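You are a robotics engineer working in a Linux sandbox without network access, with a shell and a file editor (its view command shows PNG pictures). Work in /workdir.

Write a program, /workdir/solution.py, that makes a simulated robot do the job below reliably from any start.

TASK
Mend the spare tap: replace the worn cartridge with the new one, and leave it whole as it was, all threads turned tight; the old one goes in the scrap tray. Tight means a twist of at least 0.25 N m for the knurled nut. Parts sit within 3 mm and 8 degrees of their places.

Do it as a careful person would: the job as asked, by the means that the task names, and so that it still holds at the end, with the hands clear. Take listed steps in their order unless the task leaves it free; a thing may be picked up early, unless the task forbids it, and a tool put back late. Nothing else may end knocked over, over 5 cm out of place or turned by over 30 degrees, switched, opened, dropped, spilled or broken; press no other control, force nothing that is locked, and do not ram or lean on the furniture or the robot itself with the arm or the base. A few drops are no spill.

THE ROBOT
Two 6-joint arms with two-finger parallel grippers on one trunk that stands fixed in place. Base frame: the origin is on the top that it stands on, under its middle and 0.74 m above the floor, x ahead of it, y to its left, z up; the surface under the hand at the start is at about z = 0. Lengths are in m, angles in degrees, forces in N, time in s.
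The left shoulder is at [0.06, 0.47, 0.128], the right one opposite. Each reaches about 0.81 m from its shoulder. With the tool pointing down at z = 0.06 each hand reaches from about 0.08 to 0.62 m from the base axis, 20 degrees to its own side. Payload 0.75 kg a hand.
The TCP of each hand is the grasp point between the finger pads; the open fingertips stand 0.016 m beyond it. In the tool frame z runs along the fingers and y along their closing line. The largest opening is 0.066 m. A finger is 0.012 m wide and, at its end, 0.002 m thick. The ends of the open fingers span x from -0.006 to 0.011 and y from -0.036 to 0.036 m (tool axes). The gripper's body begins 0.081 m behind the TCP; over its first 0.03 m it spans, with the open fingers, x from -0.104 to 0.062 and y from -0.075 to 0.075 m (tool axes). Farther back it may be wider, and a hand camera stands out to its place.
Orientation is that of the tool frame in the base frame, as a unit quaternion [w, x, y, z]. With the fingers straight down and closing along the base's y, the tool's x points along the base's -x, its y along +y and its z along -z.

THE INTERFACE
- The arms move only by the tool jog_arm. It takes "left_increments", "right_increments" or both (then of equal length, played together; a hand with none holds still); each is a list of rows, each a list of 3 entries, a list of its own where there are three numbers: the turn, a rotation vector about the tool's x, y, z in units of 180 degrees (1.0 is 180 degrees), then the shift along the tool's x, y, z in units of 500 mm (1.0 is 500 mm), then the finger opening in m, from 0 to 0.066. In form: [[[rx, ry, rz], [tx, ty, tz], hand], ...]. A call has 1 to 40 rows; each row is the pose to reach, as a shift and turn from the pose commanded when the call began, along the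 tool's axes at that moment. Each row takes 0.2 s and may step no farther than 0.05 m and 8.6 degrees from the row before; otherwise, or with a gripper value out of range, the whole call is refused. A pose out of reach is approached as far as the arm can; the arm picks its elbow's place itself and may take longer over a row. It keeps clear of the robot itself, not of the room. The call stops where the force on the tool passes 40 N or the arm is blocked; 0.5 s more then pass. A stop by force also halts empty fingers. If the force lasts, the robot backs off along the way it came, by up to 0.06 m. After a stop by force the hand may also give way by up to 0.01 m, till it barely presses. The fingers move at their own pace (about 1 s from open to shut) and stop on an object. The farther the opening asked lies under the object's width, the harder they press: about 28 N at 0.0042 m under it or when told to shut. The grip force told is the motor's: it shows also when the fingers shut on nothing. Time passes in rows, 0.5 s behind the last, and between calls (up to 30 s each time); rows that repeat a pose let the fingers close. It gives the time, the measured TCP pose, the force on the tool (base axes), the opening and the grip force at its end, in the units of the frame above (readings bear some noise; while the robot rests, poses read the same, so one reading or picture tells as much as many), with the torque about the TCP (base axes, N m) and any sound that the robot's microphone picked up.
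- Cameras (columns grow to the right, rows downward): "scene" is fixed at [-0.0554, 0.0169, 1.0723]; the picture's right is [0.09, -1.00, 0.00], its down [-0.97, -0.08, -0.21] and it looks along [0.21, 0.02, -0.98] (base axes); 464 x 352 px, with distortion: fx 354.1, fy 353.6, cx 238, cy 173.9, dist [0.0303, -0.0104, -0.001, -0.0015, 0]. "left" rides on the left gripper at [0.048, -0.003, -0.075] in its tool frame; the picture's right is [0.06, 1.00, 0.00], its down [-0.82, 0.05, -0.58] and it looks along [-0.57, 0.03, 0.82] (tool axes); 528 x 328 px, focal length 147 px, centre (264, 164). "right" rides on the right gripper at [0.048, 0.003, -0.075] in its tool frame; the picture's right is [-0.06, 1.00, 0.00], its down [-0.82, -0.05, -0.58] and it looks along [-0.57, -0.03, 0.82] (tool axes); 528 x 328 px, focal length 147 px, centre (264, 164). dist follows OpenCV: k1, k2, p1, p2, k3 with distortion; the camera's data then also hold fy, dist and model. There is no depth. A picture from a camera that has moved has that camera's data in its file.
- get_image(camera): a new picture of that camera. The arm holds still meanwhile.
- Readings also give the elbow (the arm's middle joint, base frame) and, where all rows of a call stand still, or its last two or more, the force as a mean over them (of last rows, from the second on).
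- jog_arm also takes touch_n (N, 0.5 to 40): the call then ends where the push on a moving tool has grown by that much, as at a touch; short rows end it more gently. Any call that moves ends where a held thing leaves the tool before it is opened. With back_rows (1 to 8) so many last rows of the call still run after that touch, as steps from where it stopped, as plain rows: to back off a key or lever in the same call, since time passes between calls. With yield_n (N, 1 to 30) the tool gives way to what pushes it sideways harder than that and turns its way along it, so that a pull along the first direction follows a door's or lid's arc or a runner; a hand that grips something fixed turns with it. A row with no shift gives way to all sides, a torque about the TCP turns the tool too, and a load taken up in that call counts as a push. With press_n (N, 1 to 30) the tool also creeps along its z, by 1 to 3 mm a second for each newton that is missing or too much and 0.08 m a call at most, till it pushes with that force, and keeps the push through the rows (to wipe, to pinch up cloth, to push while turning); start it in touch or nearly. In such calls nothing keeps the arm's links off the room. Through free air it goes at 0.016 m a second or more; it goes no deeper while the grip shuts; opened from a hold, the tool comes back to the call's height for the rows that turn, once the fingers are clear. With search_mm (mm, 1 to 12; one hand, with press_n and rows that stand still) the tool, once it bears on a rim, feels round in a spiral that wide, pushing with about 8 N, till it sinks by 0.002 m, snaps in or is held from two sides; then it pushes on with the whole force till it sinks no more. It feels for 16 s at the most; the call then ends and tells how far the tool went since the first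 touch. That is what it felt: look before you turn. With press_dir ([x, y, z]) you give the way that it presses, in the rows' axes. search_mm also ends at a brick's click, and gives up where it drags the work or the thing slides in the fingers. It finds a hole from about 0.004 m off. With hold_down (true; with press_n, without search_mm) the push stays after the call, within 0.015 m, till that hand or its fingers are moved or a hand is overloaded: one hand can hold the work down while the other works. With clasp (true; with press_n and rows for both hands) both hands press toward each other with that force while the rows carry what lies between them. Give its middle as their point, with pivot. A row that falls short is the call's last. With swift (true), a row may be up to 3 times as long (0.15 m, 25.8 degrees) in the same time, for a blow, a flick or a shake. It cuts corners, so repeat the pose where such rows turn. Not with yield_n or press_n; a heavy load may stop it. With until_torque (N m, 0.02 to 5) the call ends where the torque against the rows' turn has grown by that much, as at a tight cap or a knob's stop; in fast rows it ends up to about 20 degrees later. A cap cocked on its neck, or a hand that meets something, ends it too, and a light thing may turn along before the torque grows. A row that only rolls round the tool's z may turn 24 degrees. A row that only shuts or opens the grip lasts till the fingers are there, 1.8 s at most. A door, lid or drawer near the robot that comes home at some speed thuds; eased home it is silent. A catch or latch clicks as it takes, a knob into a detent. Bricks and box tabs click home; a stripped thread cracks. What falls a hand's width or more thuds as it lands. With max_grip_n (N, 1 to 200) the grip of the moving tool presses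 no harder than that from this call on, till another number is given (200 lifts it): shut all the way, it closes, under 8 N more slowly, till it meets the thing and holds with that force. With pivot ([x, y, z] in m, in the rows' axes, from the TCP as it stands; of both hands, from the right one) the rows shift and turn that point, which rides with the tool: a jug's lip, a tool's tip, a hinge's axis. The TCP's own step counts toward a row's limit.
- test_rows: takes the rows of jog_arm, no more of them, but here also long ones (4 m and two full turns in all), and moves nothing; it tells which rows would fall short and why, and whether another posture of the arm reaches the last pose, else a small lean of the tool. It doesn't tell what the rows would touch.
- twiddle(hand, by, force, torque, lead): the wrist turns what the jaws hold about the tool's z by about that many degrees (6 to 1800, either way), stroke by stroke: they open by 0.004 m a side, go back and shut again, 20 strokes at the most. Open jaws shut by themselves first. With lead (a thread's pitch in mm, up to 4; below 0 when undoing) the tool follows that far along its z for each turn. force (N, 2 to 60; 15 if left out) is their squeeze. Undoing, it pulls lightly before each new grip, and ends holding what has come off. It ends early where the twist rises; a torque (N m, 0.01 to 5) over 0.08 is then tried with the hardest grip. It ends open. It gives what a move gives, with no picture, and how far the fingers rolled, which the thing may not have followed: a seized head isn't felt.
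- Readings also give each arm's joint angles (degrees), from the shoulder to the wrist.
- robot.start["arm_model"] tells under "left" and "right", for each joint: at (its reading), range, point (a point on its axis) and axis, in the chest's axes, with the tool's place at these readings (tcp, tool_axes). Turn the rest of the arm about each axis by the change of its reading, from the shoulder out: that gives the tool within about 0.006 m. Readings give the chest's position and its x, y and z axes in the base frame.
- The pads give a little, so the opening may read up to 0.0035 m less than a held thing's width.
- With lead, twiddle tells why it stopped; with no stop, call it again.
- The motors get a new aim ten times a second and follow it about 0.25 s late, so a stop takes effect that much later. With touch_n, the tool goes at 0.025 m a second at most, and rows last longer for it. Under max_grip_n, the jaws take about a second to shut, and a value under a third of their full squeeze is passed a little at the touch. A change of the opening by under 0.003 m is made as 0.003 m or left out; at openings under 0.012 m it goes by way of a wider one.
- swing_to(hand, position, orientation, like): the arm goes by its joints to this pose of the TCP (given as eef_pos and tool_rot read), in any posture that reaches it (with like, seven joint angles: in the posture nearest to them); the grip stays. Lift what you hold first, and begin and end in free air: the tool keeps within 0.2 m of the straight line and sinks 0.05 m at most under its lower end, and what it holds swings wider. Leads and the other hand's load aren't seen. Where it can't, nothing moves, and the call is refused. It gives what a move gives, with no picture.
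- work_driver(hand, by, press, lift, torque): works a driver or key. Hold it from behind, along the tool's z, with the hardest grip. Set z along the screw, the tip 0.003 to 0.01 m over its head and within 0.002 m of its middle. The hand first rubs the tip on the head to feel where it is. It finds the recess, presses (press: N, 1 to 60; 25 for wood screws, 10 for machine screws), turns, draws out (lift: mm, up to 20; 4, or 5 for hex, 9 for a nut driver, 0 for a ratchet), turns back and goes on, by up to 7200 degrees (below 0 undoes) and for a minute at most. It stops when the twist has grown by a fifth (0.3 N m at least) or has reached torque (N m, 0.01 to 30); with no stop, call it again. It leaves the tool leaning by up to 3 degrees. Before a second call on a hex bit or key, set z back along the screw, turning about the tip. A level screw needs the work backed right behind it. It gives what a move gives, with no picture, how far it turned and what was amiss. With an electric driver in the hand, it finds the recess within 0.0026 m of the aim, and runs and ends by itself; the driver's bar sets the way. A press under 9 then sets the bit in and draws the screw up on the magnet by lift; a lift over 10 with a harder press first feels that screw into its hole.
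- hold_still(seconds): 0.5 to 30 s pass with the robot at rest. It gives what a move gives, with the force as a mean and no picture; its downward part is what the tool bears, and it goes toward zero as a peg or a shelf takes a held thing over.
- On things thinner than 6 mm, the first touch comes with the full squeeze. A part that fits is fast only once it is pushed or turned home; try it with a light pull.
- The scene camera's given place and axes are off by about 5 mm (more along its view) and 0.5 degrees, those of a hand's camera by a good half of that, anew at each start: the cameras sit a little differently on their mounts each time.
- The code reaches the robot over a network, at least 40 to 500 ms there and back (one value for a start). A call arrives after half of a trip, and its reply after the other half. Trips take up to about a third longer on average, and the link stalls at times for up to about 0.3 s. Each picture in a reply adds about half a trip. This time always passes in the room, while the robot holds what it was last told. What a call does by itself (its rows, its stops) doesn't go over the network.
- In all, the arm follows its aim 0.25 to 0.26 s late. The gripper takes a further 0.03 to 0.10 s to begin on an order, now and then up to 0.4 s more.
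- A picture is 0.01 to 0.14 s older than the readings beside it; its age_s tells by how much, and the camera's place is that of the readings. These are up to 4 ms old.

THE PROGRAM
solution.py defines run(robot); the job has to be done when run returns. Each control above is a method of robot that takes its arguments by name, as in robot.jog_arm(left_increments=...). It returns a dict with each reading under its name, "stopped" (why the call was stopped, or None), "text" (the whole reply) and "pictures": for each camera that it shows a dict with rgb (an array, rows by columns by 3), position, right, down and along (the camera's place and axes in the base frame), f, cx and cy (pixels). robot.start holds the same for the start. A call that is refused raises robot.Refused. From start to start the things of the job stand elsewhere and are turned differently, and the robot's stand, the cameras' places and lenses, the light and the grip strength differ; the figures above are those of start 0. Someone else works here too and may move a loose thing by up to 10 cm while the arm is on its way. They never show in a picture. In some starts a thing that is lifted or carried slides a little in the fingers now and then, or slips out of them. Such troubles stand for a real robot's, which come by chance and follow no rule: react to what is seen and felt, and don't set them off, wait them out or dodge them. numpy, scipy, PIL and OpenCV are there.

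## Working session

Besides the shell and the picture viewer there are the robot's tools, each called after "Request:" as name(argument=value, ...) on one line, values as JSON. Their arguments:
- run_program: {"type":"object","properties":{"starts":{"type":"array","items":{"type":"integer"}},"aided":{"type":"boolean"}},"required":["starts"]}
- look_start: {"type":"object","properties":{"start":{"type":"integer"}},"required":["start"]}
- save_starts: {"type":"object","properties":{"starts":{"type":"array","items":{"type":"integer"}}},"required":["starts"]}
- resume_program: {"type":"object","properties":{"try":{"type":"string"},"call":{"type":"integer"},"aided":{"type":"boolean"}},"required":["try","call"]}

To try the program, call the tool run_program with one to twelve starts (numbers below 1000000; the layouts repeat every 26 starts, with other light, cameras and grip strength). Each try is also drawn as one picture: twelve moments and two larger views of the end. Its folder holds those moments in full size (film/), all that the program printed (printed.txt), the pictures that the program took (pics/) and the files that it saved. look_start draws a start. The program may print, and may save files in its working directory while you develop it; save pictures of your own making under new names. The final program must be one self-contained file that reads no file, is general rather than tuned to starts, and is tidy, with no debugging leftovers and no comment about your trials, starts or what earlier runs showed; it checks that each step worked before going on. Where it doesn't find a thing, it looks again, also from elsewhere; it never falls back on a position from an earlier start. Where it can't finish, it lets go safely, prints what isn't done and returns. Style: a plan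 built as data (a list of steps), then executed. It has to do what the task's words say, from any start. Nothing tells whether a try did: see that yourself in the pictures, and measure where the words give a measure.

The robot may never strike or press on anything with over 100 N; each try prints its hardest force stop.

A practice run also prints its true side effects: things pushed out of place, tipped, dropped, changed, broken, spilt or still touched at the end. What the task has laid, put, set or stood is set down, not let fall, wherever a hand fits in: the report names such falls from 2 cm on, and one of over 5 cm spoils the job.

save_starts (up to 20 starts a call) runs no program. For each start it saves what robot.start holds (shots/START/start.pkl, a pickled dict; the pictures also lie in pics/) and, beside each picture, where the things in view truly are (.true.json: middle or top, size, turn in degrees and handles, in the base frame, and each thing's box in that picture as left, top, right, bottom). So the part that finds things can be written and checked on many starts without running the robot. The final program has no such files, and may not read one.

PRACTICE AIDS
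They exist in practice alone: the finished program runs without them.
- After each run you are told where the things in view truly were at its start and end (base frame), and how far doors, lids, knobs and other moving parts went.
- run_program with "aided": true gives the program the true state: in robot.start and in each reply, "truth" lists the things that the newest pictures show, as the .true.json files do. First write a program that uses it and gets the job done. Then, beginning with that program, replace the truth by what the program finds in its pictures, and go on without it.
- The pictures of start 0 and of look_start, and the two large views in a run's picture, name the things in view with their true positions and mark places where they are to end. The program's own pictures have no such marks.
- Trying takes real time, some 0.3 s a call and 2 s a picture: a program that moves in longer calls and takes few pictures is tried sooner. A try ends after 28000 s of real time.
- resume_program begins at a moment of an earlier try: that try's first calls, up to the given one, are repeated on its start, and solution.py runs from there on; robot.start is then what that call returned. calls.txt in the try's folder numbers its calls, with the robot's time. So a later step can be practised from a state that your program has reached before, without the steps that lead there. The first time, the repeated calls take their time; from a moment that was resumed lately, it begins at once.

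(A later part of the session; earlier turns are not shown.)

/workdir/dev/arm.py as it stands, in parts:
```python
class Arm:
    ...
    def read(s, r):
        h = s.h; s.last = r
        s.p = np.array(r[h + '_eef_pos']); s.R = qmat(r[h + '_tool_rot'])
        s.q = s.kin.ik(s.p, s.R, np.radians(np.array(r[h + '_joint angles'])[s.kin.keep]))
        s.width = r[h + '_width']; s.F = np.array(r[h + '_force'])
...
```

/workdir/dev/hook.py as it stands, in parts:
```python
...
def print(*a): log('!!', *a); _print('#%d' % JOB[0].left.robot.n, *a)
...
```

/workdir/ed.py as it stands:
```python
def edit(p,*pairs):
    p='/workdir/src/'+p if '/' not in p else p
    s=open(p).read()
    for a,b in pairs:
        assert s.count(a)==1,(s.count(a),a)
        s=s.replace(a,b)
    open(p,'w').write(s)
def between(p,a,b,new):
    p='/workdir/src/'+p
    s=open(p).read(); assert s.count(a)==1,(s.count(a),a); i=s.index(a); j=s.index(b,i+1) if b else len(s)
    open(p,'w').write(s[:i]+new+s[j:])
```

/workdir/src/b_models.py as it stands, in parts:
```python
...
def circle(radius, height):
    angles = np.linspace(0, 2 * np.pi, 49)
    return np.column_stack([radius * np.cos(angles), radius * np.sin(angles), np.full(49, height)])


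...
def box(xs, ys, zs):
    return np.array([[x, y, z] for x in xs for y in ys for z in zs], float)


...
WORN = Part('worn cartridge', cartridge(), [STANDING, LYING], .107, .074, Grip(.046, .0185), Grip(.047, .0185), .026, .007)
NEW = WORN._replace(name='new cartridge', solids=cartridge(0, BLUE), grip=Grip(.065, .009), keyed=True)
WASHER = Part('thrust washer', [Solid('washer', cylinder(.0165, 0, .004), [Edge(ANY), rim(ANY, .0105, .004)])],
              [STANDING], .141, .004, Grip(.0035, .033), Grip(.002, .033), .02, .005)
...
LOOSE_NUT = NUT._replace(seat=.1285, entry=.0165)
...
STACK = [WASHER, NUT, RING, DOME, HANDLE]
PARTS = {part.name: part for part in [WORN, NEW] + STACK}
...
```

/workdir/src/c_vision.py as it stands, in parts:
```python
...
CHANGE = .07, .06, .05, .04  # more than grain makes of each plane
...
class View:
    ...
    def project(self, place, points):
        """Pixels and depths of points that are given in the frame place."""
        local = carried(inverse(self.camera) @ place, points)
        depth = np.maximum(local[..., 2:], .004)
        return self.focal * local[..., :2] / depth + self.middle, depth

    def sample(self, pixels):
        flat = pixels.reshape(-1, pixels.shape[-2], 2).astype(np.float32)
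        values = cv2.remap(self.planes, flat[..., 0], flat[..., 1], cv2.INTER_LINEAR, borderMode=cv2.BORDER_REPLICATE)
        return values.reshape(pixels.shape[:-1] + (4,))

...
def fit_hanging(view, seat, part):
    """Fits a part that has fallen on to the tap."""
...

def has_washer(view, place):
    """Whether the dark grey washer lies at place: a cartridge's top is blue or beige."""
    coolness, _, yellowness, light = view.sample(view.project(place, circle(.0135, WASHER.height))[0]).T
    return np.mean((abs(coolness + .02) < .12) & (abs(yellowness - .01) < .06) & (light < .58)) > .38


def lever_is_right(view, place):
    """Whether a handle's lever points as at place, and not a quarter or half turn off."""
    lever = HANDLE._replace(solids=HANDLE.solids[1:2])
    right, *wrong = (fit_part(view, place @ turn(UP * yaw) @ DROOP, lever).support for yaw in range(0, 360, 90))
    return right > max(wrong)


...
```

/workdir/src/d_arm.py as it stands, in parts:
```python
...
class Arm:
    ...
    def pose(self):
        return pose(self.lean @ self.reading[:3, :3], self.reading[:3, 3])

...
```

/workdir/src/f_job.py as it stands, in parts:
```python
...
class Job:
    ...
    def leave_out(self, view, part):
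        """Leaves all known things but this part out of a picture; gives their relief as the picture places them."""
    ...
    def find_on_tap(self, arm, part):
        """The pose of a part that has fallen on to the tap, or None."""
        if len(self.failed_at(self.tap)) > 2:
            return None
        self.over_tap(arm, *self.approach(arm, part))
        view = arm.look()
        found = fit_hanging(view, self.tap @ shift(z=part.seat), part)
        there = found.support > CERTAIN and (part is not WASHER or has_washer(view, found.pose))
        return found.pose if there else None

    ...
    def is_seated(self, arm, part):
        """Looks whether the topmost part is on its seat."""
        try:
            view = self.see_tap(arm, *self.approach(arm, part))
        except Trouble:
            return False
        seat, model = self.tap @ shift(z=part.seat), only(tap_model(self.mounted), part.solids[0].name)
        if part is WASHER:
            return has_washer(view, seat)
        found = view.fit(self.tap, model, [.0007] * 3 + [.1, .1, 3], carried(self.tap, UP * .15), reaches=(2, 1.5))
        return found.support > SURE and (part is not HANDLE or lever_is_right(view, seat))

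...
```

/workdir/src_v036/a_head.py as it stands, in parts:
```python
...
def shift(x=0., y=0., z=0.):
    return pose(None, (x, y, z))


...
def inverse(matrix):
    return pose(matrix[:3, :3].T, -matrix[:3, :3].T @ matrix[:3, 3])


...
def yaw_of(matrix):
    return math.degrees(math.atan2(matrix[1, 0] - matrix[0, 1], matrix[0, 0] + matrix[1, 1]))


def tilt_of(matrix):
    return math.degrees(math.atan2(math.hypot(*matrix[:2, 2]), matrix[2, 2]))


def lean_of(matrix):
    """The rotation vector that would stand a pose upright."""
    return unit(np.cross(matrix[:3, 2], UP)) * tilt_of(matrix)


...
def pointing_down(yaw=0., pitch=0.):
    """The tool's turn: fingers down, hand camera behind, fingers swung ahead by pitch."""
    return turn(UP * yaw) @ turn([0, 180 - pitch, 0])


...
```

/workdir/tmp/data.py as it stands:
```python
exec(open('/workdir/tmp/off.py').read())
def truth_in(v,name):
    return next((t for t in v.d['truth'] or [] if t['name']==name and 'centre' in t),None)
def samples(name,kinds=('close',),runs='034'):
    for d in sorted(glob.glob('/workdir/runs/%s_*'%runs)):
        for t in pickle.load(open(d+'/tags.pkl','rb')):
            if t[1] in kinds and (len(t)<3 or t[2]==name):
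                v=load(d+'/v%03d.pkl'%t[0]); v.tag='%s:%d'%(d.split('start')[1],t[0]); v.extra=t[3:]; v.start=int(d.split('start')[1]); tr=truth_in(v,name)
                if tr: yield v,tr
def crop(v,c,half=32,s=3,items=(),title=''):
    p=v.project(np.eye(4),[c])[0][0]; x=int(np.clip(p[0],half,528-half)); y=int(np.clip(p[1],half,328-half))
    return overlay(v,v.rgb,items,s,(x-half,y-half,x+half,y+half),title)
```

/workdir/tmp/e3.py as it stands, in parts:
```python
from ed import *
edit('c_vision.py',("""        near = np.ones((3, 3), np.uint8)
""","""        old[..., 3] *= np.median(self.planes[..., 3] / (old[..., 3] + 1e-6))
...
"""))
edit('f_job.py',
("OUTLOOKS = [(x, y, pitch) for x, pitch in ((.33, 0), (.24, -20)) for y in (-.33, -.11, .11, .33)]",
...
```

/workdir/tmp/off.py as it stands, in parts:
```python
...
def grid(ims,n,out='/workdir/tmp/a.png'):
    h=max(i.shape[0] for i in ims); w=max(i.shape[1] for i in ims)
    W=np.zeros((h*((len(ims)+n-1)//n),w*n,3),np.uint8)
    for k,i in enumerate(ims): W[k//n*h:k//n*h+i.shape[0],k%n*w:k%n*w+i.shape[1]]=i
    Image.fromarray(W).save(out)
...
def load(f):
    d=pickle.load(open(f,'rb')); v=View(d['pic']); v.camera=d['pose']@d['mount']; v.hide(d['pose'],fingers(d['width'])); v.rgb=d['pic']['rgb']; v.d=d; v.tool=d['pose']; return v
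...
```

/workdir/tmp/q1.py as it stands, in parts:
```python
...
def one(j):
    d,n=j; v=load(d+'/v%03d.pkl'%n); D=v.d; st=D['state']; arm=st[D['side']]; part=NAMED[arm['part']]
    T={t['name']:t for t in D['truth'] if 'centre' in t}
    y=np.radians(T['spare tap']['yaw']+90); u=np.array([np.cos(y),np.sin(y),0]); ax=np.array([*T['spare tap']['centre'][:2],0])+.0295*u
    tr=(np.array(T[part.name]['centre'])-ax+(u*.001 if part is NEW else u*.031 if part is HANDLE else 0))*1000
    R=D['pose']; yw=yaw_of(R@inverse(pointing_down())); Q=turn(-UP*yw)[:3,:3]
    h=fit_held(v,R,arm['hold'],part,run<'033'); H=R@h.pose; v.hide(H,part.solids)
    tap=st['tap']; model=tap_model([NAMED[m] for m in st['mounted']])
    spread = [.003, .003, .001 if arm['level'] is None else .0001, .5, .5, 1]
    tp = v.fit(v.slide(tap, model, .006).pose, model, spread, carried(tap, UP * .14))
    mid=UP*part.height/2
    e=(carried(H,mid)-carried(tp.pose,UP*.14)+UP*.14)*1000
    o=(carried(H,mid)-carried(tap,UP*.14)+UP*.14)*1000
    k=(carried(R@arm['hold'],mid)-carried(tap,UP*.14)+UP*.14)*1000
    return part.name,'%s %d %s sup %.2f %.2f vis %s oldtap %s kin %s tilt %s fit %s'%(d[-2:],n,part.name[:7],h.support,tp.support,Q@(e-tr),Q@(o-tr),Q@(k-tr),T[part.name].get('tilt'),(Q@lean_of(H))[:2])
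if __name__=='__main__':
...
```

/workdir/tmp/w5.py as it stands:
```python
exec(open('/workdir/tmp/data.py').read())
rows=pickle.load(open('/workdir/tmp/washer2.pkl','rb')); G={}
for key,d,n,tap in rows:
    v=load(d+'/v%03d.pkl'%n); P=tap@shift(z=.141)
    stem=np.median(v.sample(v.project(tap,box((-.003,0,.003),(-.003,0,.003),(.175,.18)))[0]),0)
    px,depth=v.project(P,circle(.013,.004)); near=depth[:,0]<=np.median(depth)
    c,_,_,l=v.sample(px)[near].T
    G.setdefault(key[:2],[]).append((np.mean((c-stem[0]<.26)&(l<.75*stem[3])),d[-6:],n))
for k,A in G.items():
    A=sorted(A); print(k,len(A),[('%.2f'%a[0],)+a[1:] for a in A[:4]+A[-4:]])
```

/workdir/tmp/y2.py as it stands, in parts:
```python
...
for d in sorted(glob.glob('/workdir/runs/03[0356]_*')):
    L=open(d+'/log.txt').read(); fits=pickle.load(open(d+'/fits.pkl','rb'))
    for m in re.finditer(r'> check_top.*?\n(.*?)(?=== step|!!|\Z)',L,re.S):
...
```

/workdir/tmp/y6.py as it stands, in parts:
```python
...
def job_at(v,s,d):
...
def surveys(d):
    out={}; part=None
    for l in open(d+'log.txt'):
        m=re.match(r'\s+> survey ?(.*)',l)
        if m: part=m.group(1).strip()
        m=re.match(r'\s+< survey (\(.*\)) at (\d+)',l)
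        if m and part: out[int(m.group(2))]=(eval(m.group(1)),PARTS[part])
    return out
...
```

```bash
cd /workdir; export OMP_NUM_THREADS=1 OPENBLAS_NUM_THREADS=1; sed -i "s/    G.setdefault(key\[:2\],/    if abs(yaw_of(v.tool@inverse(pointing_down()))-yaw_of(tap))<10: G.setdefault(key[:2],/" tmp/w5.py; python3 tmp/w5.py
cat > tmp/e1.py <<'E'
from ed import *
between('c_vision.py','def has_washer','def lever_is_right','''def has_washer(view, place, tap):
    """Whether the dark grey washer lies at place: a cartridge's top is as light as its stem, or far bluer."""
    stem = np.median(view.sample(view.project(tap, box((-.003, 0, .003), (-.003, 0, .003), (.175, .18)))[0]), 0)
    pixels, depth = view.project(place, circle(.013, WASHER.height))
    coolness, _, _, light = view.sample(pixels)[depth[:, 0] <= np.median(depth)].T
    return np.mean((coolness < stem[0] + .26) & (light < .75 * stem[3])) > .6


''')
edit('f_job.py',('has_washer(view, found.pose)','has_washer(view, found.pose, self.tap)'),('has_washer(view, seat)','has_washer(view, seat, self.tap)'))
E
python3 -c "exec(open('tmp/e1.py').read())"; ./ev 037
```

```text
('wor', True) 43 [('0.80', 'art104', 237), ('1.00', 'art100', 240), ('1.00', 'art101', 387), ('1.00', 'art102', 239), ('1.00', 'tart97', 242), ('1.00', 'tart97', 242), ('1.00', 'tart98', 237), ('1.00', 'tart99', 233)]
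('new', False) 32 [('0.00', 'art100', 401), ('0.00', 'art103', 528), ('0.00', 'art104', 396), ('0.00', 'art113', 657), ('0.00', 'tart97', 571), ('0.00', 'tart98', 493), ('0.04', 'art102', 409), ('0.16', 'art107', 562)]
('new', True) 30 [('1.00', 'art100', 451), ('1.00', 'art102', 459), ('1.00', 'art104', 448), ('1.00', 'art106', 906), ('1.00', 'tart97', 535), ('1.00', 'tart97', 672), ('1.00', 'tart98', 618), ('1.00', 'tart99', 442)]
037_start105 |0@0 |1@8 |2@11 |3@60 |4@66 #88!!! DROP mixer handle [247.0 -94.0 238.0] #89!the mixer handle has left the fingers |5@134 |6@187 |7@228 |8@271 |9@316 |10@360 |11@368 #396!!! DROP worn cartridge [231.0 -68.0 241.0] #397!the worn cartridge has left the fingers #409!the worn cartridge is not as it seemed #427!the worn cartridge is not as it seemed #450!the fingers met something on their way to the worn cartridge #465!the worn cartridge is not as it seemed #480!the worn cartridge is not as it seemed #495!the worn cartridge is not as it seemed #527!the fingers did not get the worn cartridge #542!the worn cartridge is not as it seemed #569!the fingers met something on their way to the worn cartridge #595!the fingers met something on their way to the worn cartridge #613!the worn cartridge is not as it seemed #613!!! GAVE UP END 615
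037_start106 |0@0 |1@10 |2@13 |3@59 |4@65 #83!!! DROP mixer handle [243.0  68.0 236.0] #84!the mixer handle has left the fingers #93!the mixer handle is not as it seemed #99!there is no way to take the mixer handle |5@143 #169!!! DROP dome cover [268.0 182.0 237.0] #170!the dome cover has left the fingers #182!the dome cover is not as it seemed #200!the table does not show #232!the fingers did not get the dome cover #244!the dome cover is not as it seemed #253!the table does not show #284!the fingers did not get the dome cover |6@374 |7@415 |8@459 |9@505 |10@548 |11@554 #581!!! DROP worn cartridge [167.0 -55.0 236.0] #582!the worn cartridge has left the fingers |12@639 #668!the fingers did not get the new cartridge #708!the new cartridge is not as it seemed #746!the new cartridge is not as it seemed |13@854 |14@906 |15@962 |16@1010 #1016!the limiter ring is not as it seemed |17@1070 #1091!!! DROP dome cover [307.0 318.0 156.0] #1092!the dome cover has left the fingers |18@1167 |19@1193 END 1283
037_start107 |0@0 |1@8 |2@11 |3@60 |4@66 |5@105 |6@154 #177!!! DROP limiter ring [231.0  -3.0 240.0] #178!the limiter ring has left the fingers |7@282 |8@326 |9@370 #399!the thrust washer does not come to rest where it should #400!!! DROP thrust washer [ 394.0 -305.0  243.0] #401!the thrust washer has left the fingers |10@443 |11@451 |12@507 STOP#550 |13@557 #582!!! DROP thrust washer [242.0 -55.0 245.0] #583!the thrust washer has left the fingers #614!the thrust washer is not as it seemed #623!the thrust washer is not as it seemed #688!the thrust washer is not to be seen #697!the thrust washer is not as it seemed #706!the thrust washer is not as it seemed #763!the thrust washer is not as it seemed STOP#813 #813!the right arm did not get to where it was sent #872!the thrust washer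 is not to be seen #890!the thrust washer is not as it seemed #899!the thrust washer is not as it seemed #951!the thrust washer is not as it seemed #951!!! GAVE UP END 953
037_start108 |0@0 |1@8 |2@13 |3@62 |4@68 |5@107 |6@152 #176!!! DROP limiter ring [281.0 101.0 233.0] #177!the limiter ring has left the fingers #264!there is no room for the limiter ring #276!there is no room for the limiter ring #288!there is no room for the limiter ring #300!there is no room for the limiter ring #312!there is no room for the limiter ring #324!there is no room for the limiter ring #336!there is no room for the limiter ring #348!there is no room for the limiter ring #360!there is no room for the limiter ring #372!there is no room for the limiter ring #384!there is no room for the limiter ring #384!!! GAVE UP #396!there is no room for the limiter ring #408!there is no room for the limiter ring #420!there is no room for the limiter ring #432!there is no room for the limiter ring #444!there is no room for the limiter ring #456!there is no room for the limiter ring #468!there is no room for the limiter ring #480!there is no room for the limiter ring #492!there is no room for the limiter ring #504!there is no room for the limiter ring #516!there is no room for the limiter ring #528!there is no room for the limiter ring END 528
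037_start109 |0@0 |1@10 |2@13 |3@65 |4@71 #87!!! DROP mixer handle [337.0 263.0 238.0] #88!the mixer handle has left the fingers |5@134 |6@180 |7@220 |8@262 #286!!! DROP knurled nut [288.0 294.0 238.0] #287!the knurled nut has left the fingers |9@331 #352!!! DROP thrust washer [270.0 201.0 239.0] #353!the thrust washer has left the fingers #372!the fingers met something on their way to the thrust washer |10@411 |11@417 |12@476 #504!!! DROP new cartridge [114.0 191.0 216.0] #505!the new cartridge has left the fingers |13@563 |14@614 |15@707 |16@755 |17@805 |18@875 |19@902 STOP#942 END 953
037_start110 |0@0 |1@10 |2@15 |3@61 |4@67 #85!!! DROP mixer handle [205.0 -21.0 232.0] #86!the mixer handle has left the fingers #150!the mixer handle is not as it seemed #168!the mixer handle is not as it seemed #183!the mixer handle is not as it seemed #248!the fingers met something on their way to the mixer handle #260!the mixer handle is not as it seemed #315!the mixer handle is not as it seemed #359!the mixer handle is not as it seemed #401!the mixer handle is not as it seemed #470!the fingers did not get the mixer handle #482!the mixer handle is not as it seemed #509!the fingers did not get the mixer handle #509!!! GAVE UP END 511
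037_start111 |0@0 |1@8 |2@11 |3@57 |4@63 |5@102 |6@150 #173!!! DROP limiter ring [257.0 -45.0 234.0] #174!the limiter ring has left the fingers #228!the limiter ring is not as it seemed #274!the limiter ring is not as it seemed #341!the limiter ring has left the fingers #409!the limiter ring is not as it seemed #473!the fingers did not get the limiter ring #485!the limiter ring is not as it seemed #531!the limiter ring is not as it seemed #577!the limiter ring is not as it seemed #623!the limiter ring is not as it seemed #672!the limiter ring is not as it seemed #744!the limiter ring has left the fingers #744!!! GAVE UP END 746
037_start112 |0@0 |1@10 |2@13 |3@62 |4@68 |5@109 |6@156 |7@199 |8@240 |9@282 |10@322 |11@328 #358!!! DROP worn cartridge [190.0 -55.0 237.0] #359!the worn cartridge has left the fingers #371!there is no way to take the worn cartridge #380!there is no way to take the worn cartridge #389!there is no way to take the worn cartridge #398!there is no way to take the worn cartridge #407!there is no way to take the worn cartridge #416!there is no way to take the worn cartridge #425!there is no way to take the worn cartridge #483!there is no way to take the worn cartridge #492!there is no way to take the worn cartridge #501!there is no way to take the worn cartridge #559!there is no way to take the worn cartridge #559!!! GAVE UP END 561
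037_start113 |0@0 |1@8 |2@11 |3@63 |4@69 |5@109 #135!!! DROP dome cover [ 292.0 -178.0  238.0] #136!the dome cover has left the fingers #145!there is no way to take the dome cover |6@192 |7@234 |8@277 |9@323 |10@366 |11@380 |12@435 #459!!! DROP new cartridge [180.0 108.0 249.0] #460!the new cartridge has left the fingers MISS#576 MISS#619 |13@652 MISS#694 MISS#717 |14@751 STOP#798 |15@808 |16@861 #881!!! DROP limiter ring [ 266.0 -157.0  247.0] #882!the limiter ring has left the fingers |17@934 |18@1050 |19@1078 #1102!!! DROP mixer handle [ 330.0 -284.0  215.0] #1103!the mixer handle has left the fingers END 1156
037_start114 |0@0 |1@8 |2@11 |3@60 |4@66 #86!!! DROP mixer handle [ 322.0 -198.0  236.0] #87!the mixer handle has left the fingers |5@127 #154!!! DROP dome cover [ 359.0 -263.0  237.0] #155!the dome cover has left the fingers #170!there is no way to take the dome cover #206!the fingers met something on their way to the dome cover |6@258 |7@301 |8@344 #370!!! DROP knurled nut [ 368.0 -210.0  235.0] #371!the knurled nut has left the fingers #386!the knurled nut is not as it seemed |9@437 #460!!! DROP thrust washer [123.0 -88.0 235.0] #461!the thrust washer has left the fingers |10@506 |11@514 |12@573 STOP#609 |13@616 #671!the thrust washer is not on its seat #749!the thrust washer is not to be seen #809!the thrust washer is not as it seemed #859!the thrust washer is not as it seemed #907!the thrust washer is not as it seemed #963!the thrust washer is not to be seen #1011!the thrust washer is not as it seemed #1072!the thrust washer is not to be seen #1122!the thrust washer is not as it seemed #1170!the thrust washer is not as it seemed #1221!the thrust washer is not as it seemed #1284!the thrust washer is not to be seen #1284!!! GAVE UP END 1286
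037_start115 |0@0 |1@8 |2@11 |3@60 |4@66 |5@105 #132!!! DROP dome cover [ 245.0 -161.0  247.0] #133!the dome cover has left the fingers |6@181 |7@220 |8@262 |9@305 |10@348 |11@356 |12@414 |13@468 #499!the fingers did not get the thrust washer #545!the thrust washer is not as it seemed #576!the fingers did not get the thrust washer #585!the thrust washer is not as it seemed #631!the thrust washer is not as it seemed #691!the fingers met something on their way to the thrust washer #737!the thrust washer is not as it seemed #796!the fingers met something on their way to the thrust washer #845!the thrust washer is not as it seemed #891!the thrust washer is not as it seemed #946!the thrust washer is not as it seemed #992!the thrust washer is not as it seemed #992!!! GAVE UP END 994
037_start116 |0@0 |1@8 |2@11 |3@60 |4@66 |5@108 #134!!! DROP dome cover [ 206.0 -156.0  244.0] #135!the dome cover has left the fingers #156!the dome cover is not as it seemed #171!the dome cover is not as it seemed #204!the fingers did not get the dome cover #219!the dome cover is not as it seemed #282!the fingers did not get the dome cover #358!the fingers did not get the dome cover #404!the dome cover is not as it seemed #456!the dome cover is not as it seemed #502!the dome cover is not as it seemed #572!the fingers did not get the dome cover #599!the fingers did not get the dome cover #599!!! GAVE UP END 601
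```

```bash
cd /workdir; for d in runs/03[0-6]_*; do grep -H -B3 'has left the fingers' $d/log.txt | grep -v DROP | grep -E "left the tool|has left" | cut -c1-230 | sed 's/runs\///; s/\/log.txt//; s/ \+/ /g'; done | grep -v "^034\|^035\|^036" | head -40; grep -c DROP runs/03[4-6]_*/log.txt | tr '\n' ' ' | sed 's/runs\///g; s/\/log.txt//g'
```

```text
030_start50- #212 253s r [ 340.9 -309.1 45.3] yaw 0.4 lean [-0.9 -0.2] F [0.9, 0.3, 1.7] Tz 0.02 w 7.0 g 0.0 ['stopped in row 1 (right hand): the held thing left the tool; the commanded pose is now the measured on
030_start50:!! TROUBLE the knurled nut has left the fingers
030_start51- #519 685s r [213.9 -37.0 239.5] yaw -5.6 lean [-0.8 -0.2] F [-1.3, -2.4, -0.7] Tz 0.01 w 0.0 g 26.1 ['stopped in row 3 (right hand): the held thing left the tool; the commanded pose is now the measured 
030_start51:!! TROUBLE the knurled nut has left the fingers
030_start57- #130 128s l [242.3 28.8 180.9] yaw 7.6 lean [1.6 0.0] F [1.0, -1.9, 0.4] Tz 0.01 w 14.8 g 32.8 ['stopped in row 1 (left hand): the held thing left the tool; the commanded pose is now the measured one']
030_start57:!! TROUBLE the limiter ring has left the fingers
030_start61- #130 125s r [ 416.8 -301.9 70.7] yaw 0.0 lean [-0.3 0.7] F [0.6, -0.2, 1.5] Tz -0.02 w 0.0 g 25.6 ['heard: thud', 'stopped in row 6 (right hand): the held thing left the tool; the commanded pose is n
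030_start61:!! TROUBLE the limiter ring has left the fingers
033_start65- #415 473s r [ 255.3 -187.0 243.5] yaw 1.1 lean [0.4 0.1] F [-0.1, 0.3, -0.3] Tz -0.02 w 0.0 g 25.0 ['heard: thud', 'stopped in row 13 (right hand): the held thing left the tool; the commanded pose is n
033_start65:!! put on the thrust washer: the thrust washer has left the fingers
033_start66- #417 476s r [228.1 -40.6 246.9] yaw -22.7 lean [0.3 0.8] F [0.3, -0.7, 2.0] Tz 0.0 w 0.0 g 20.4 ['stopped in row 1 (right hand): the held thing left the tool; the commanded pose is now the measured one'
033_start66:!! put on the thrust washer: the thrust washer has left the fingers
033_start69- #34 39s r [ 260.6 -160.5 229.1] yaw -7.2 lean [-0.1 -0.6] F [0.2, -0.1, 0.4] Tz 0.01 w 0.0 g 26.1 ['heard: thud, thud', 'stopped in row 7 (right hand): the held thing left the tool; the commanded pose 
033_start69:!! take off the mixer handle: the mixer handle has left the fingers
033_start69- #736 891s r [ 289.7 -277.0 170.3] yaw -2.5 lean [ 1.6 -0.8] F [-0.6, -0.3, -2.2] Tz 0.02 w 0.0 g 25.5 ['stopped in row 5 (right hand): the held thing left the tool; the commanded pose is now the measur
033_start69:!! put on the mixer handle: the mixer handle has left the fingers
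033_start73- #125 132s l [394.6 293.7 76.2] yaw -0.0 lean [1.8 0.5] F [1.6, -0.2, 1.4] Tz 0.0 w 0.0 g 25.6 ['stopped in row 6 (left hand): the held thing left the tool; the commanded pose is now the measured one']
033_start73:!! take off the limiter ring: the limiter ring has left the fingers
034_start77:0 034_start78:0 034_start79:0 034_start80:0 034_start81:0 034_start82:0 034_start83:0 034_start84:0 034_start85:0 034_start86:0 034_start87:0 034_start88:0 035_start89:0 035_start90:0 035_start91:0 035_start92:0 035_start94:0 035_start97:0 036_start100:0 036_start101:0 036_start102:0 036_start103:0 036_start104:0 036_start97:0 036_start98:0 036_start99:0 
```

```bash
cd /workdir; export OMP_NUM_THREADS=1 OPENBLAS_NUM_THREADS=1; cat > tmp/h1.py <<'E'
exec(open('/workdir/tmp/data.py').read())
rows=[]
for d in sorted(glob.glob('/workdir/runs/03[367]_*')):
    fits=pickle.load(open(d+'/fits.pkl','rb')); got={}
    for n in sorted({f[0] for f in fits if f[1]=='fit_tap'}):
        dd=pickle.load(open(d+'/v%03d.pkl'%n,'rb')); m=dd['state']['mounted']
        if dd['state'][dd['side']]['part']: continue
        f=max((f for f in fits if f[0]==n and f[1]=='fit_tap'),key=lambda f:f[3])
        if f[3]<.52 or np.linalg.norm(lean_of(f[2]))>1.5: continue
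        got[(tuple(m),dd['side'],round(yaw_of(dd['pose']@inverse(pointing_down()))/20-yaw_of(f[2])/20))]=(d,n,f[2])
    rows+=[(k,)+x for k,x in got.items()]
pickle.dump(rows,open('/workdir/tmp/hover.pkl','wb')); print(len(rows))
E
python3 tmp/h1.py; cat > tmp/h2.py <<'E'
exec(open('/workdir/tmp/data.py').read())
rows=pickle.load(open('/workdir/tmp/hover.pkl','rb')); G={}; N=dict(PARTS,loose=LOOSE_NUT)
for (m,side,yaw),d,n,tap in rows[int(sys.argv[1])::2]:
    v=load(d+'/v%03d.pkl'%n)
    for on,parts in (1,[N[x] for x in m[-1:]]),(0,([WORN,NEW] if not m else STACK[len(m)-1:len(m)])):
        for part in parts:
            if yaw and part not in (WORN,NEW) or not yaw and part is NEW: continue
            f=fit_hanging(v,tap@shift(z=part.seat),part)
            G.setdefault((part.name,on),[]).append((round(f.support,2),d[-3:],n,round((f.pose[2,3]-tap[2,3]-part.seat)*1000),round(tilt_of(f.pose))))
pickle.dump(G,open('/workdir/tmp/h2_%s.pkl'%sys.argv[1],'wb'))
E
time (python3 tmp/h2.py 0 & python3 tmp/h2.py 1; wait); cat > tmp/h3.py <<'E'
import pickle
G={}
for k in 0,1:
    for key,A in pickle.load(open('/workdir/tmp/h2_%d.pkl'%k,'rb')).items(): G.setdefault(key,[]).extend(A)
for key,A in sorted(G.items()):
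    A=sorted(A); f=lambda a:'%.2f %s:%d z%d t%d'%a
    print(key,len(A),'med %.2f'%A[len(A)//2][0],' | '.join(map(f,A[:4] if key[1] else A[-4:])), 'maxz %d maxt %d'%(max(abs(a[3]) for a in A),max(a[4] for a in A)) if key[1] else '')
E
python3 tmp/h3.py
```

```text
394
('dome cover', 0) 50 med 0.43 0.48 t73:107 z-5 t11 | 0.49 108:155 z-1 t15 | 0.50 t74:594 z-5 t12 | 0.52 100:608 z-4 t14 
('dome cover', 1) 51 med 0.83 0.61 114:130 z0 t2 | 0.64 t66:59 z2 t3 | 0.70 101:190 z-2 t5 | 0.70 t76:57 z-2 t3 maxz 2 maxt 9
('knurled nut', 0) 49 med 0.34 0.41 113:751 z16 t2 | 0.42 102:459 z1 t3 | 0.42 t65:237 z4 t5 | 0.42 t67:241 z0 t9 
('knurled nut', 1) 76 med 0.76 0.65 t68:194 z-3 t11 | 0.66 t65:524 z-3 t13 | 0.67 t71:194 z-2 t12 | 0.69 101:341 z-3 t10 maxz 4 maxt 16
('limiter ring', 0) 76 med 0.49 0.55 t97:153 z-1 t14 | 0.56 112:202 z-1 t14 | 0.57 100:512 z-1 t31 | 0.59 t75:155 z-1 t14 
('limiter ring', 1) 50 med 0.86 0.77 t71:591 z7 t12 | 0.77 t76:109 z10 t3 | 0.78 108:155 z3 t4 | 0.80 109:805 z4 t2 maxz 11 maxt 14
('mixer handle', 0) 51 med 0.51 0.56 109:137 z0 t8 | 0.56 t97:61 z3 t14 | 0.57 t72:56 z-1 t16 | 0.58 105:137 z-1 t14 
('mixer handle', 1) 49 med 0.79 0.52 t68:845 z-4 t17 | 0.59 114:69 z-1 t16 | 0.67 101:22 z3 t10 | 0.69 t65:752 z2 t15 maxz 7 maxt 17
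('new cartridge', 0) 29 med 0.45 0.48 t69:369 z4 t13 | 0.49 t75:338 z0 t3 | 0.51 107:512 z4 t12 | 0.53 t70:337 z4 t16 
('new cartridge', 1) 26 med 0.70 0.36 t71:400 z28 t17 | 0.63 t67:389 z-1 t0 | 0.63 t72:381 z7 t10 | 0.65 103:523 z0 t2 maxz 28 maxt 19
('thrust washer', 0) 19 med 0.66 0.74 102:409 z7 t15 | 0.76 107:562 z3 t14 | 0.78 115:473 z3 t16 | 0.79 t97:571 z-2 t15 
('thrust washer', 1) 49 med 0.64 0.57 t66:244 z5 t14 | 0.58 t68:240 z9 t31 | 0.58 t70:235 z0 t29 | 0.58 t70:441 z12 t29 maxz 20 maxt 32
('worn cartridge', 0) 29 med 0.57 0.65 109:484 z32 t12 | 0.66 t68:344 z27 t16 | 0.67 t99:339 z30 t13 | 0.71 109:481 z21 t16 
('worn cartridge', 1) 28 med 0.75 0.65 t70:282 z4 t1 | 0.66 106:562 z12 t1 | 0.67 114:522 z1 t2 | 0.71 101:446 z0 t2 maxz 12 maxt 2
real	1m23.203s
user	2m39.418s
sys	0m0.500s
```

```bash
cd /workdir; W=230 ./lv 037_start116 cover,tap 134 300 | grep -v "likely.*: *$" | head -70
```

```text
!! DROP dome cover [206 -156 244]
!! take off the dome cover: the dome cover has left the fingers
 #138 look tap [142, -124, 67] y-92 t0; cover [172, -126, 140] y-95 t0
 < survey (0.22, -0.1) at 138
 #141 look tap [142, -124, 67] y-92 t0; cover [172, -126, 140] y-95 t0
 < survey (0.1, -0.1) at 141
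 likely dome cover 2 spots 0.7s: 0.20 [16 -104 28] t135; 0.00 [-37 -89 20] t0; 0.00 [-35 -180 20] t0; 0.00 [-22 -127 23] t90; 0.00 [-22 -127 23] t90
 #144 look tap [142, -124, 67] y-92 t0; cover [172, -126, 140] y-95 t0
 < survey (0.22, -0.3) at 144
 likely dome cover 10 spots 3.3s: 0.43 [145 -362 27] t90; 0.35 [142 -366 23] t94; 0.32 [136 -374 28] t90; 0.29 [140 -377 28] t135; 0.29 [134 -376 28] t135
 #147 look tap [142, -124, 67] y-92 t0; cover [172, -126, 140] y-95 t0
 < survey (0.34, -0.1) at 147
 #150 look tap [142, -124, 67] y-92 t0; cover [172, -126, 140] y-95 t0
 < survey (0.1, -0.3) at 150
 likely dome cover 2 spots 0.6s: 0.54 [265 -335 22] t88; 0.47 [261 -353 22] t89; 0.45 [260 -348 22] t91; 0.44 [259 -351 22] t88; 0.33 [268 -347 33] t135
 #153 look tap [142, -124, 67] y-92 t0; cover [172, -126, 140] y-95 t0
 likely dome cover 1 spots 2.4s: 0.60 [258 -336 33] t88; 0.42 [257 -341 33] t90; 0.40 [252 -356 32] t88; 0.36 [251 -359 32] t91; 0.25 [260 -338 33] t133
 fit_loose 0.57 [237 -346 26]
 fit_loose 0.55 [283 -351 36]
 fit_loose 0.51 [242 -329 28]
 fit_loose 0.44 [282 -353 33]
 fit_loose 0.27 [256 -357 49]
 fit_loose 0.35 [253 -347 39]
 fit_loose 0.21 [255 -340 46]
 fit_loose 0.25 [259 -352 -3]
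 < find_loose 0.59 [258 -336 33] t88; 0.49 [257 -341 33] t90; 0.45 [252 -356 32] t88; 0.40 [251 -359 32] t91; 0.30 [267 -347 29] t135
 < choose (Grasp(stage=1, yaw=0, pitch=-35), 0)
 #156 look tap [142, -124, 67] y-92 t0; cover [172, -126, 140] y-95 t0
 fit_loose 0.33 [245 -340 29]
 fit_loose 0.33 [288 -353 27]
 fit_loose 0.26 [240 -356 34]
 fit_loose 0.28 [279 -379 30]
 fit_loose 0.28 [261 -346 42]
!! take off the dome cover: the dome cover is not as it seemed
 #159 look tap [142, -124, 67] y-92 t0; cover [172, -126, 140] y-95 t0
 < survey (0.22, -0.3) at 159
 likely dome cover 10 spots 3.4s: 0.33 [266 -342 32] t89; 0.29 [266 -337 28] t134; 0.29 [276 -341 33] t135; 0.26 [219 -329 30] t2; 0.26 [277 -336 33] t135
 #162 look tap [142, -124, 67] y-92 t0; cover [172, -126, 140] y-95 t0
 < survey (0.34, -0.3) at 162
 likely dome cover 8 spots 3.4s: 0.44 [256 -383 33] t90; 0.42 [244 -375 28] t91; 0.40 [286 -391 33] t90; 0.38 [285 -395 22] t88; 0.38 [274 -330 38] t135
 #165 look tap [142, -124, 67] y-92 t0; cover [172, -126, 140] y-95 t0
 < survey (0.1, -0.3) at 165
 likely dome cover 2 spots 0.5s: 0.53 [266 -331 23] t85; 0.44 [264 -340 22] t91; 0.44 [262 -345 27] t88; 0.32 [240 -326 33] t136; 0.30 [219 -311 33] t135
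 #168 look tap [142, -124, 67] y-92 t0; cover [172, -126, 140] y-95 t0
 likely dome cover 1 spots 2.1s: 0.63 [256 -345 28] t87; 0.47 [261 -334 23] t96; 0.40 [258 -342 28] t94; 0.33 [254 -353 28] t88; 0.26 [239 -299 29] t134
 fit_loose 0.54 [237 -345 30]
 fit_loose 0.35 [288 -355 22]
 fit_loose 0.35 [288 -353 26]
 fit_loose 0.51 [239 -335 32]
 fit_loose 0.29 [225 -313 48]
 fit_loose 0.29 [255 -351 60]
 fit_loose 0.32 [253 -347 39]
 fit_loose 0.23 [258 -350 1]
 < find_loose 0.58 [256 -345 28] t87; 0.42 [254 -353 28] t88; 0.41 [261 -334 23] t96; 0.38 [258 -342 28] t94; 0.28 [239 -299 29] t134
 < choose (Grasp(stage=1, yaw=180, pitch=40), 1)
 #171 look tap [142, -124, 67] y-92 t0; cover [172, -126, 140] y-95 t0
 fit_loose 0.21 [240 -342 24]
 fit_loose 0.21 [250 -335 31]
 fit_loose 0.22 [286 -347 32]
 fit_loose 0.24 [290 -352 36]
 fit_loose 0.36 [221 -297 45]
!! take off the dome cover: the dome cover is not as it seemed
 #174 look tap [142, -124, 67] y-92 t0; cover [172, -126, 140] y-95 t0
 < survey (0.22, -0.3) at 174
 likely dome cover 8 spots 2.4s: 0.26 [221 -286 28] t135; 0.26 [222 -322 28] t135; 0.26 [232 -280 33] t135; 0.24 [220 -328 30] t179; 0.23 [221 -328 20] t1
 #177 look tap [142, -124, 67] y-92 t0; cover [172, -126, 140] y-95 t0
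 < survey (0.34, -0.3) at 177
 likely dome cover 8 spots 3.3s: 0.42 [260 -382 33] t89; 0.38 [284 -395 22] t88; 0.37 [288 -338 32] t90; 0.36 [290 -391 32] t90; 0.35 [279 -330 38] t133
 #180 look tap [142, -124, 67] y-92 t0; cover [172, -126, 140] y-95 t0
 < survey (0.1, -0.3) at 180
```

```bash
cd /workdir; W=230 ./lv 037_start106 cover 169 374 | grep -v "likely.*: *$" | head -90
```

```text
!! DROP dome cover [268 182 237]
!! take off the dome cover: the dome cover has left the fingers
 #173 look cover [198, 498, 24] y-35 t180
 < survey (0.22, 0.1) at 173
 likely dome cover 13 spots 4.4s: 0.60 [234 64 50] t86; 0.46 [235 -10 22] t88; 0.39 [282 62 23] t90; 0.37 [245 58 38] t135; 0.37 [288 75 33] t135
 #176 look cover [198, 498, 24] y-35 t180
 likely dome cover 1 spots 2.2s: 0.80 [234 62 50] t90; 0.70 [202 61 40] t89; 0.55 [234 62 50] t91; 0.53 [231 63 45] t92; 0.28 [224 62 56] t134
 fit_loose 0.37 [277 70 44]
 fit_loose 0.34 [229 92 46]
 fit_loose 0.38 [231 58 45]
 fit_loose 0.39 [253 39 49]
 fit_loose 0.34 [262 61 66]
 fit_loose 0.32 [253 70 73]
 fit_loose 0.30 [252 59 21]
 fit_loose 0.34 [261 62 69]
 < find_loose 0.59 [234 62 50] t90; 0.52 [202 61 40] t89; 0.47 [234 62 50] t91; 0.46 [231 63 45] t92; 0.31 [224 62 56] t134
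 < choose (Grasp(stage=2, yaw=0, pitch=20), 0)
 #179 look cover [198, 498, 24] y-35 t180
 fit_loose 0.32 [263 57 51]
 fit_loose 0.52 [195 80 37]
 fit_loose 0.23 [218 55 58]
 fit_loose 0.49 [241 33 46]
 fit_loose 0.19 [247 55 69]
 < choose (Grasp(stage=2, yaw=180, pitch=-20), 2)
 #182 look cover [198, 498, 24] y-35 t180
 fit_loose 0.27 [200 76 31]
 fit_loose 0.25 [229 27 46]
 fit_loose 0.13 [251 50 57]
 fit_loose 0.16 [206 50 57]
 fit_loose 0.26 [249 52 66]
!! take off the dome cover: the dome cover is not as it seemed
 #185 look cover [198, 498, 24] y-35 t180
 < survey (0.22, 0.1) at 185
 likely dome cover 11 spots 3.5s: 0.41 [233 63 33] t91; 0.40 [282 59 33] t91; 0.39 [283 61 23] t90; 0.37 [253 61 32] t88; 0.37 [282 62 32] t90
 #188 look cover [198, 498, 24] y-35 t180
 < survey (0.1, 0.1) at 188
 likely dome cover 7 spots 2.0s: 0.43 [227 70 33] t90; 0.42 [250 78 33] t135; 0.42 [226 70 45] t90; 0.42 [248 81 50] t133; 0.40 [226 69 50] t89
 #191 look cover [198, 498, 24] y-35 t180
 < survey (0.34, 0.1) at 191
 likely dome cover 8 spots 3.4s: 0.66 [233 59 28] t90; 0.65 [235 60 40] t90; 0.57 [231 56 23] t88; 0.52 [235 57 45] t89; 0.46 [251 59 56] t135
 #194 look cover [198, 498, 24] y-35 t180
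 likely dome cover 1 spots 2.0s: 0.78 [234 60 40] t90; 0.75 [231 62 51] t90; 0.55 [231 62 40] t92; 0.54 [234 60 40] t90; 0.29 [223 60 46] t133
 fit_loose 0.54 [258 59 43]
 fit_loose 0.63 [237 83 57]
 fit_loose 0.69 [235 36 35]
 fit_loose 0.44 [216 56 38]
 fit_loose 0.38 [244 62 59]
 fit_loose 0.34 [239 73 62]
 fit_loose 0.43 [239 71 64]
 fit_loose 0.29 [242 60 58]
 < find_loose 0.69 [231 62 51] t90; 0.66 [234 60 40] t90; 0.62 [231 62 40] t92; 0.49 [234 60 40] t90; 0.33 [223 60 46] t133
 < choose (Grasp(stage=2, yaw=0, pitch=20), 2)
 #197 look cover [198, 498, 24] y-35 t180
 fit_loose 0.31 [222 89 45]
 fit_loose 0.49 [246 68 40]
 fit_loose 0.41 [224 43 37]
 fit_loose 0.42 [199 67 40]
 fit_loose 0.21 [233 67 56]
 < choose (Grasp(stage=2, yaw=0, pitch=40), 1)
 #200 look cover [198, 498, 24] y-35 t180
!! take off the dome cover: the table does not show
 #203 look cover [198, 498, 24] y-35 t180
 < survey (0.22, 0.1) at 203
 likely dome cover 11 spots 3.7s: 0.38 [231 61 23] t90; 0.38 [230 62 28] t90; 0.36 [281 62 22] t90; 0.35 [281 59 27] t91; 0.35 [252 62 33] t90
 #206 look cover [198, 498, 24] y-35 t180
 < survey (0.34, 0.1) at 206
 likely dome cover 12 spots 5.0s: 0.57 [236 58 40] t90; 0.48 [250 60 51] t135; 0.47 [239 57 32] t94; 0.46 [252 55 23] t90; 0.45 [251 65 28] t89
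 #209 look cover [198, 498, 24] y-35 t180
 likely dome cover 2 spots 4.5s: 0.83 [232 62 40] t88; 0.82 [232 62 27] t88; 0.65 [233 59 33] t88; 0.63 [234 59 45] t88; 0.31 [224 59 28] t134
 fit_loose 0.60 [235 82 45]
 fit_loose 0.56 [231 81 24]
 fit_loose 0.45 [275 69 26]
 fit_loose 0.56 [259 59 41]
 fit_loose 0.38 [261 57 42]
 fit_loose 0.42 [246 64 70]
 fit_loose 0.40 [236 70 49]
 fit_loose 0.36 [240 71 66]
 < find_loose 0.71 [232 62 40] t88; 0.69 [232 62 27] t88; 0.59 [234 59 45] t88; 0.55 [233 59 33] t88; 0.36 [225 61 56] t134
 < choose (Grasp(stage=2, yaw=180, pitch=-20), 1)
 #212 look cover [198, 498, 24] y-35 t180
 fit_loose 0.50 [223 77 37]
 fit_loose 0.49 [224 78 27]
 fit_loose 0.53 [247 54 45]
 fit_loose 0.53 [248 57 29]
 fit_loose 0.25 [232 51 69]
 > take left dome cover
!! take off the dome cover: the fingers did not get the dome cover
 #235 look cover [198, 498, 24] y-35 t180
 < survey (0.22, 0.1) at 235
 likely dome cover 19 spots 6.3s: 0.43 [233 61 50] t89; 0.41 [281 58 27] t91; 0.40 [282 60 22] t90; 0.37 [234 25 40] t88; 0.37 [232 25 23] t89
```

```bash
cd /workdir; export OMP_NUM_THREADS=1 OPENBLAS_NUM_THREADS=1; python3 tmp/y6.py 1 037_106 173 176 191 194 209 212 037_116 150 153 156; ./lg 037_start106 tap,handle,new,tray 173 173 | head -3
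```

```text
 #173 look tap [164, 9, 67] y-89.0 t0; new [77, 242, 41] y-112.0 t0; handle [278, 92, 15] y-87.0 t90; tray [123, -176, 13] y-91.0 t0
 < survey (0.22, 0.1) at 173
 likely dome cover 13 spots 4.4s: 0.60 [234.3 64.7 50.5] t86; 0.46 [235.7 -10.3 22.7] t88; 0.39 [282.5 62.8 23.0] t90; 0.37 [245.1 58.2 38.7] t135; 0.37 [288.6 75.9 33.7] t135
```

View /workdir/tmp/a.png

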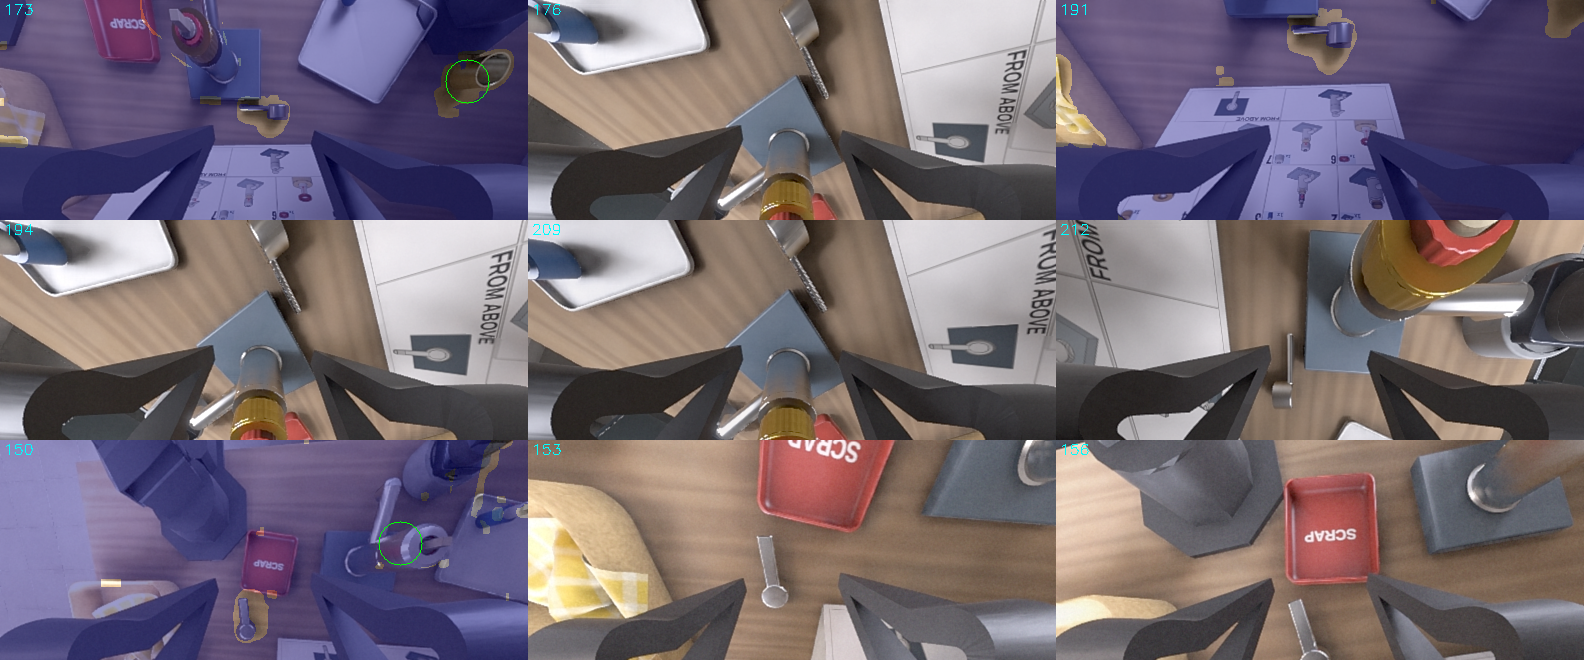

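```bash
cd /workdir; export OMP_NUM_THREADS=1 OPENBLAS_NUM_THREADS=1; cat > tmp/z0.py <<'E'
__name__='lib'; exec(open('/workdir/tmp/y6.py').read())
# list of distinct survey pictures with the truth of the part that is looked for
out=[]
for d in sorted(glob.glob('/workdir/runs/037_*/')):
    S=surveys(d); seen=set(); log=open(d+'log.txt').read()
    for n,(o,part) in sorted(S.items()):
        dd=pickle.load(open(d+'v%03d.pkl'%n,'rb')); t=next((t for t in dd['truth'] or [] if t['name']==part.name and 'centre' in t),None)
        key=(o,part.name,len(dd['state']['mounted']),t and tuple(np.round(np.array(t['centre'])/.01)))
        if key not in seen: seen.add(key); out.append((d,n,t))
pickle.dump(out,open('/workdir/tmp/surv.pkl','wb')); print(len(out),sum(1 for x in out if x[2]))
from collections import Counter; print(Counter(x[0][-4:] for x in out))
E
python3 tmp/z0.py; grep -c "< survey" runs/036*/log.txt; python3 -c "
import pickle; d=pickle.load(open('/workdir/runs/037_start114/v674.pkl','rb')); print(d['truth'])"; tail -5 runs/037_start114/printed.txt; cat runs/037_start114/calls.txt | head -3
```

```text
187 140
Counter({'106/': 30, '107/': 28, '114/': 20, '115/': 19, '111/': 16, '113/': 16, '112/': 13, '108/': 12, '110/': 12, '116/': 12, '109/': 5, '105/': 4})
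runs/036_start100/log.txt:0
runs/036_start101/log.txt:0
runs/036_start102/log.txt:0
runs/036_start103/log.txt:0
runs/036_start104/log.txt:0
runs/036_start97/log.txt:0
runs/036_start98/log.txt:0
runs/036_start99/log.txt:0
[]
#1170 put on the thrust washer: the thrust washer is not as it seemed
#1221 put on the thrust washer: the thrust washer is not as it seemed
#1284 put on the thrust washer: the thrust washer is not to be seen
#1284 GAVE UP
END 1286 clock 1838
1 1.6 s jog_arm
2 2.5 s jog_arm
3 4.2 s jog_arm
```

```bash
cd /workdir; export OMP_NUM_THREADS=1 OPENBLAS_NUM_THREADS=1; cat > tmp/z1.py <<'E'
__name__='lib'; exec(open('/workdir/tmp/y6.py').read())
out=[]
for d,n,t in pickle.load(open('/workdir/tmp/surv.pkl','rb'))[int(sys.argv[1])::2]:
    v=load(d+'v%03d.pkl'%n); job=job_at(v,int(d.split('start')[1][:-1]),d); o,part=surveys(d)[n]
    if t is None and v.d['truth']==[] and '114' not in d: continue
    before=job.before[o]
    light=[(x.planes[...,3]*255).astype(np.uint8) for x in (v,before)]
    flow=cv2.DISOpticalFlow_create(cv2.DISOpticalFlow_PRESET_FAST).calc(*light,None)
    old=before.sample(np.dstack(np.indices(v.hidden.shape)[::-1])+flow); old[...,3]*=np.median(v.planes[...,3]/(old[...,3]+1e-6))
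    h0=v.hidden.copy(); job.leave_out(v,part)
    out.append(dict(d=d,n=n,t=t,o=o,part=part.name,planes=v.planes.astype(np.float16),old=old.astype(np.float16),h0=h0,h1=v.hidden.copy(),hb=before.hidden))
pickle.dump(out,open('/workdir/tmp/z1_%s.pkl'%sys.argv[1],'wb'))
E
time (python3 tmp/z1.py 0 & python3 tmp/z1.py 1; wait); cat > tmp/z2.py <<'E'
__name__='lib'; exec(open('/workdir/tmp/y6.py').read())
S=sum((pickle.load(open('/workdir/tmp/z1_%d.pkl'%k,'rb')) for k in (0,1)),[]); S.sort(key=lambda s:(s['d'],s['n']))
near=np.ones((3,3),np.uint8); ims=[]
for s in S:
    if (s['d'][-4:-1],s['n']) not in [('106',173),('106',191),('116',150),('116',144),('107',586),('115',502),('111',181),('105',400),('114',674),('108',180),('113',885),('109',356)]: continue
    v=load(s['d']+'v%03d.pkl'%s['n']); new,old=s['planes'].astype(np.float32),s['old'].astype(np.float32)
    up,down=new-cv2.dilate(old,near),cv2.erode(old,near)-new
    chroma=(np.maximum(up,down)[...,:3]>CHANGE[:3]).any(-1); lighter=up[...,3]>CHANGE[3]; darker=down[...,3]>CHANGE[3]
    im=(v.rgb/255.)**.7*255*.7
    im[darker]=[0,0,255]; im[lighter]=[255,255,0]; im[chroma]=[255,0,0]; hid=(s['h1']|s['hb'])>0; im[hid]=im[hid]*.3+[0,60,0]
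    im=im.astype(np.uint8)[:230].copy()
    if s['t']: cv2.circle(im,tuple(np.rint(v.project(np.eye(4),[s['t']['centre']])[0][0]).astype(int)),26,(0,255,0),1)
    cv2.putText(im,'%s %d %s'%(s['d'][-4:-1],s['n'],s['part']),(3,14),0,.5,(0,255,255),1); ims.append(im)
print([(s['d'][-4:-1],s['n']) for s in S][:200:5]); grid(ims,3)
E
python3 tmp/z2.py
```

```text
[('105', 92), ('106', 96), ('106', 303), ('106', 324), ('106', 671), ('106', 686), ('106', 789), ('107', 186), ('107', 211), ('107', 236), ('107', 597), ('107', 638), ('107', 846), ('108', 191), ('108', 216), ('109', 290), ('110', 94), ('110', 119), ('110', 136), ('111', 195), ('111', 214), ('111', 266), ('112', 444), ('112', 467), ('113', 139), ('113', 472), ('113', 493), ('113', 1106), ('114', 184), ('114', 674), ('114', 707), ('114', 728), ('115', 511), ('115', 528), ('115', 611), ('116', 138), ('116', 162), ('116', 254)]
real	0m12.068s
user	0m21.288s
sys	0m2.324s
```

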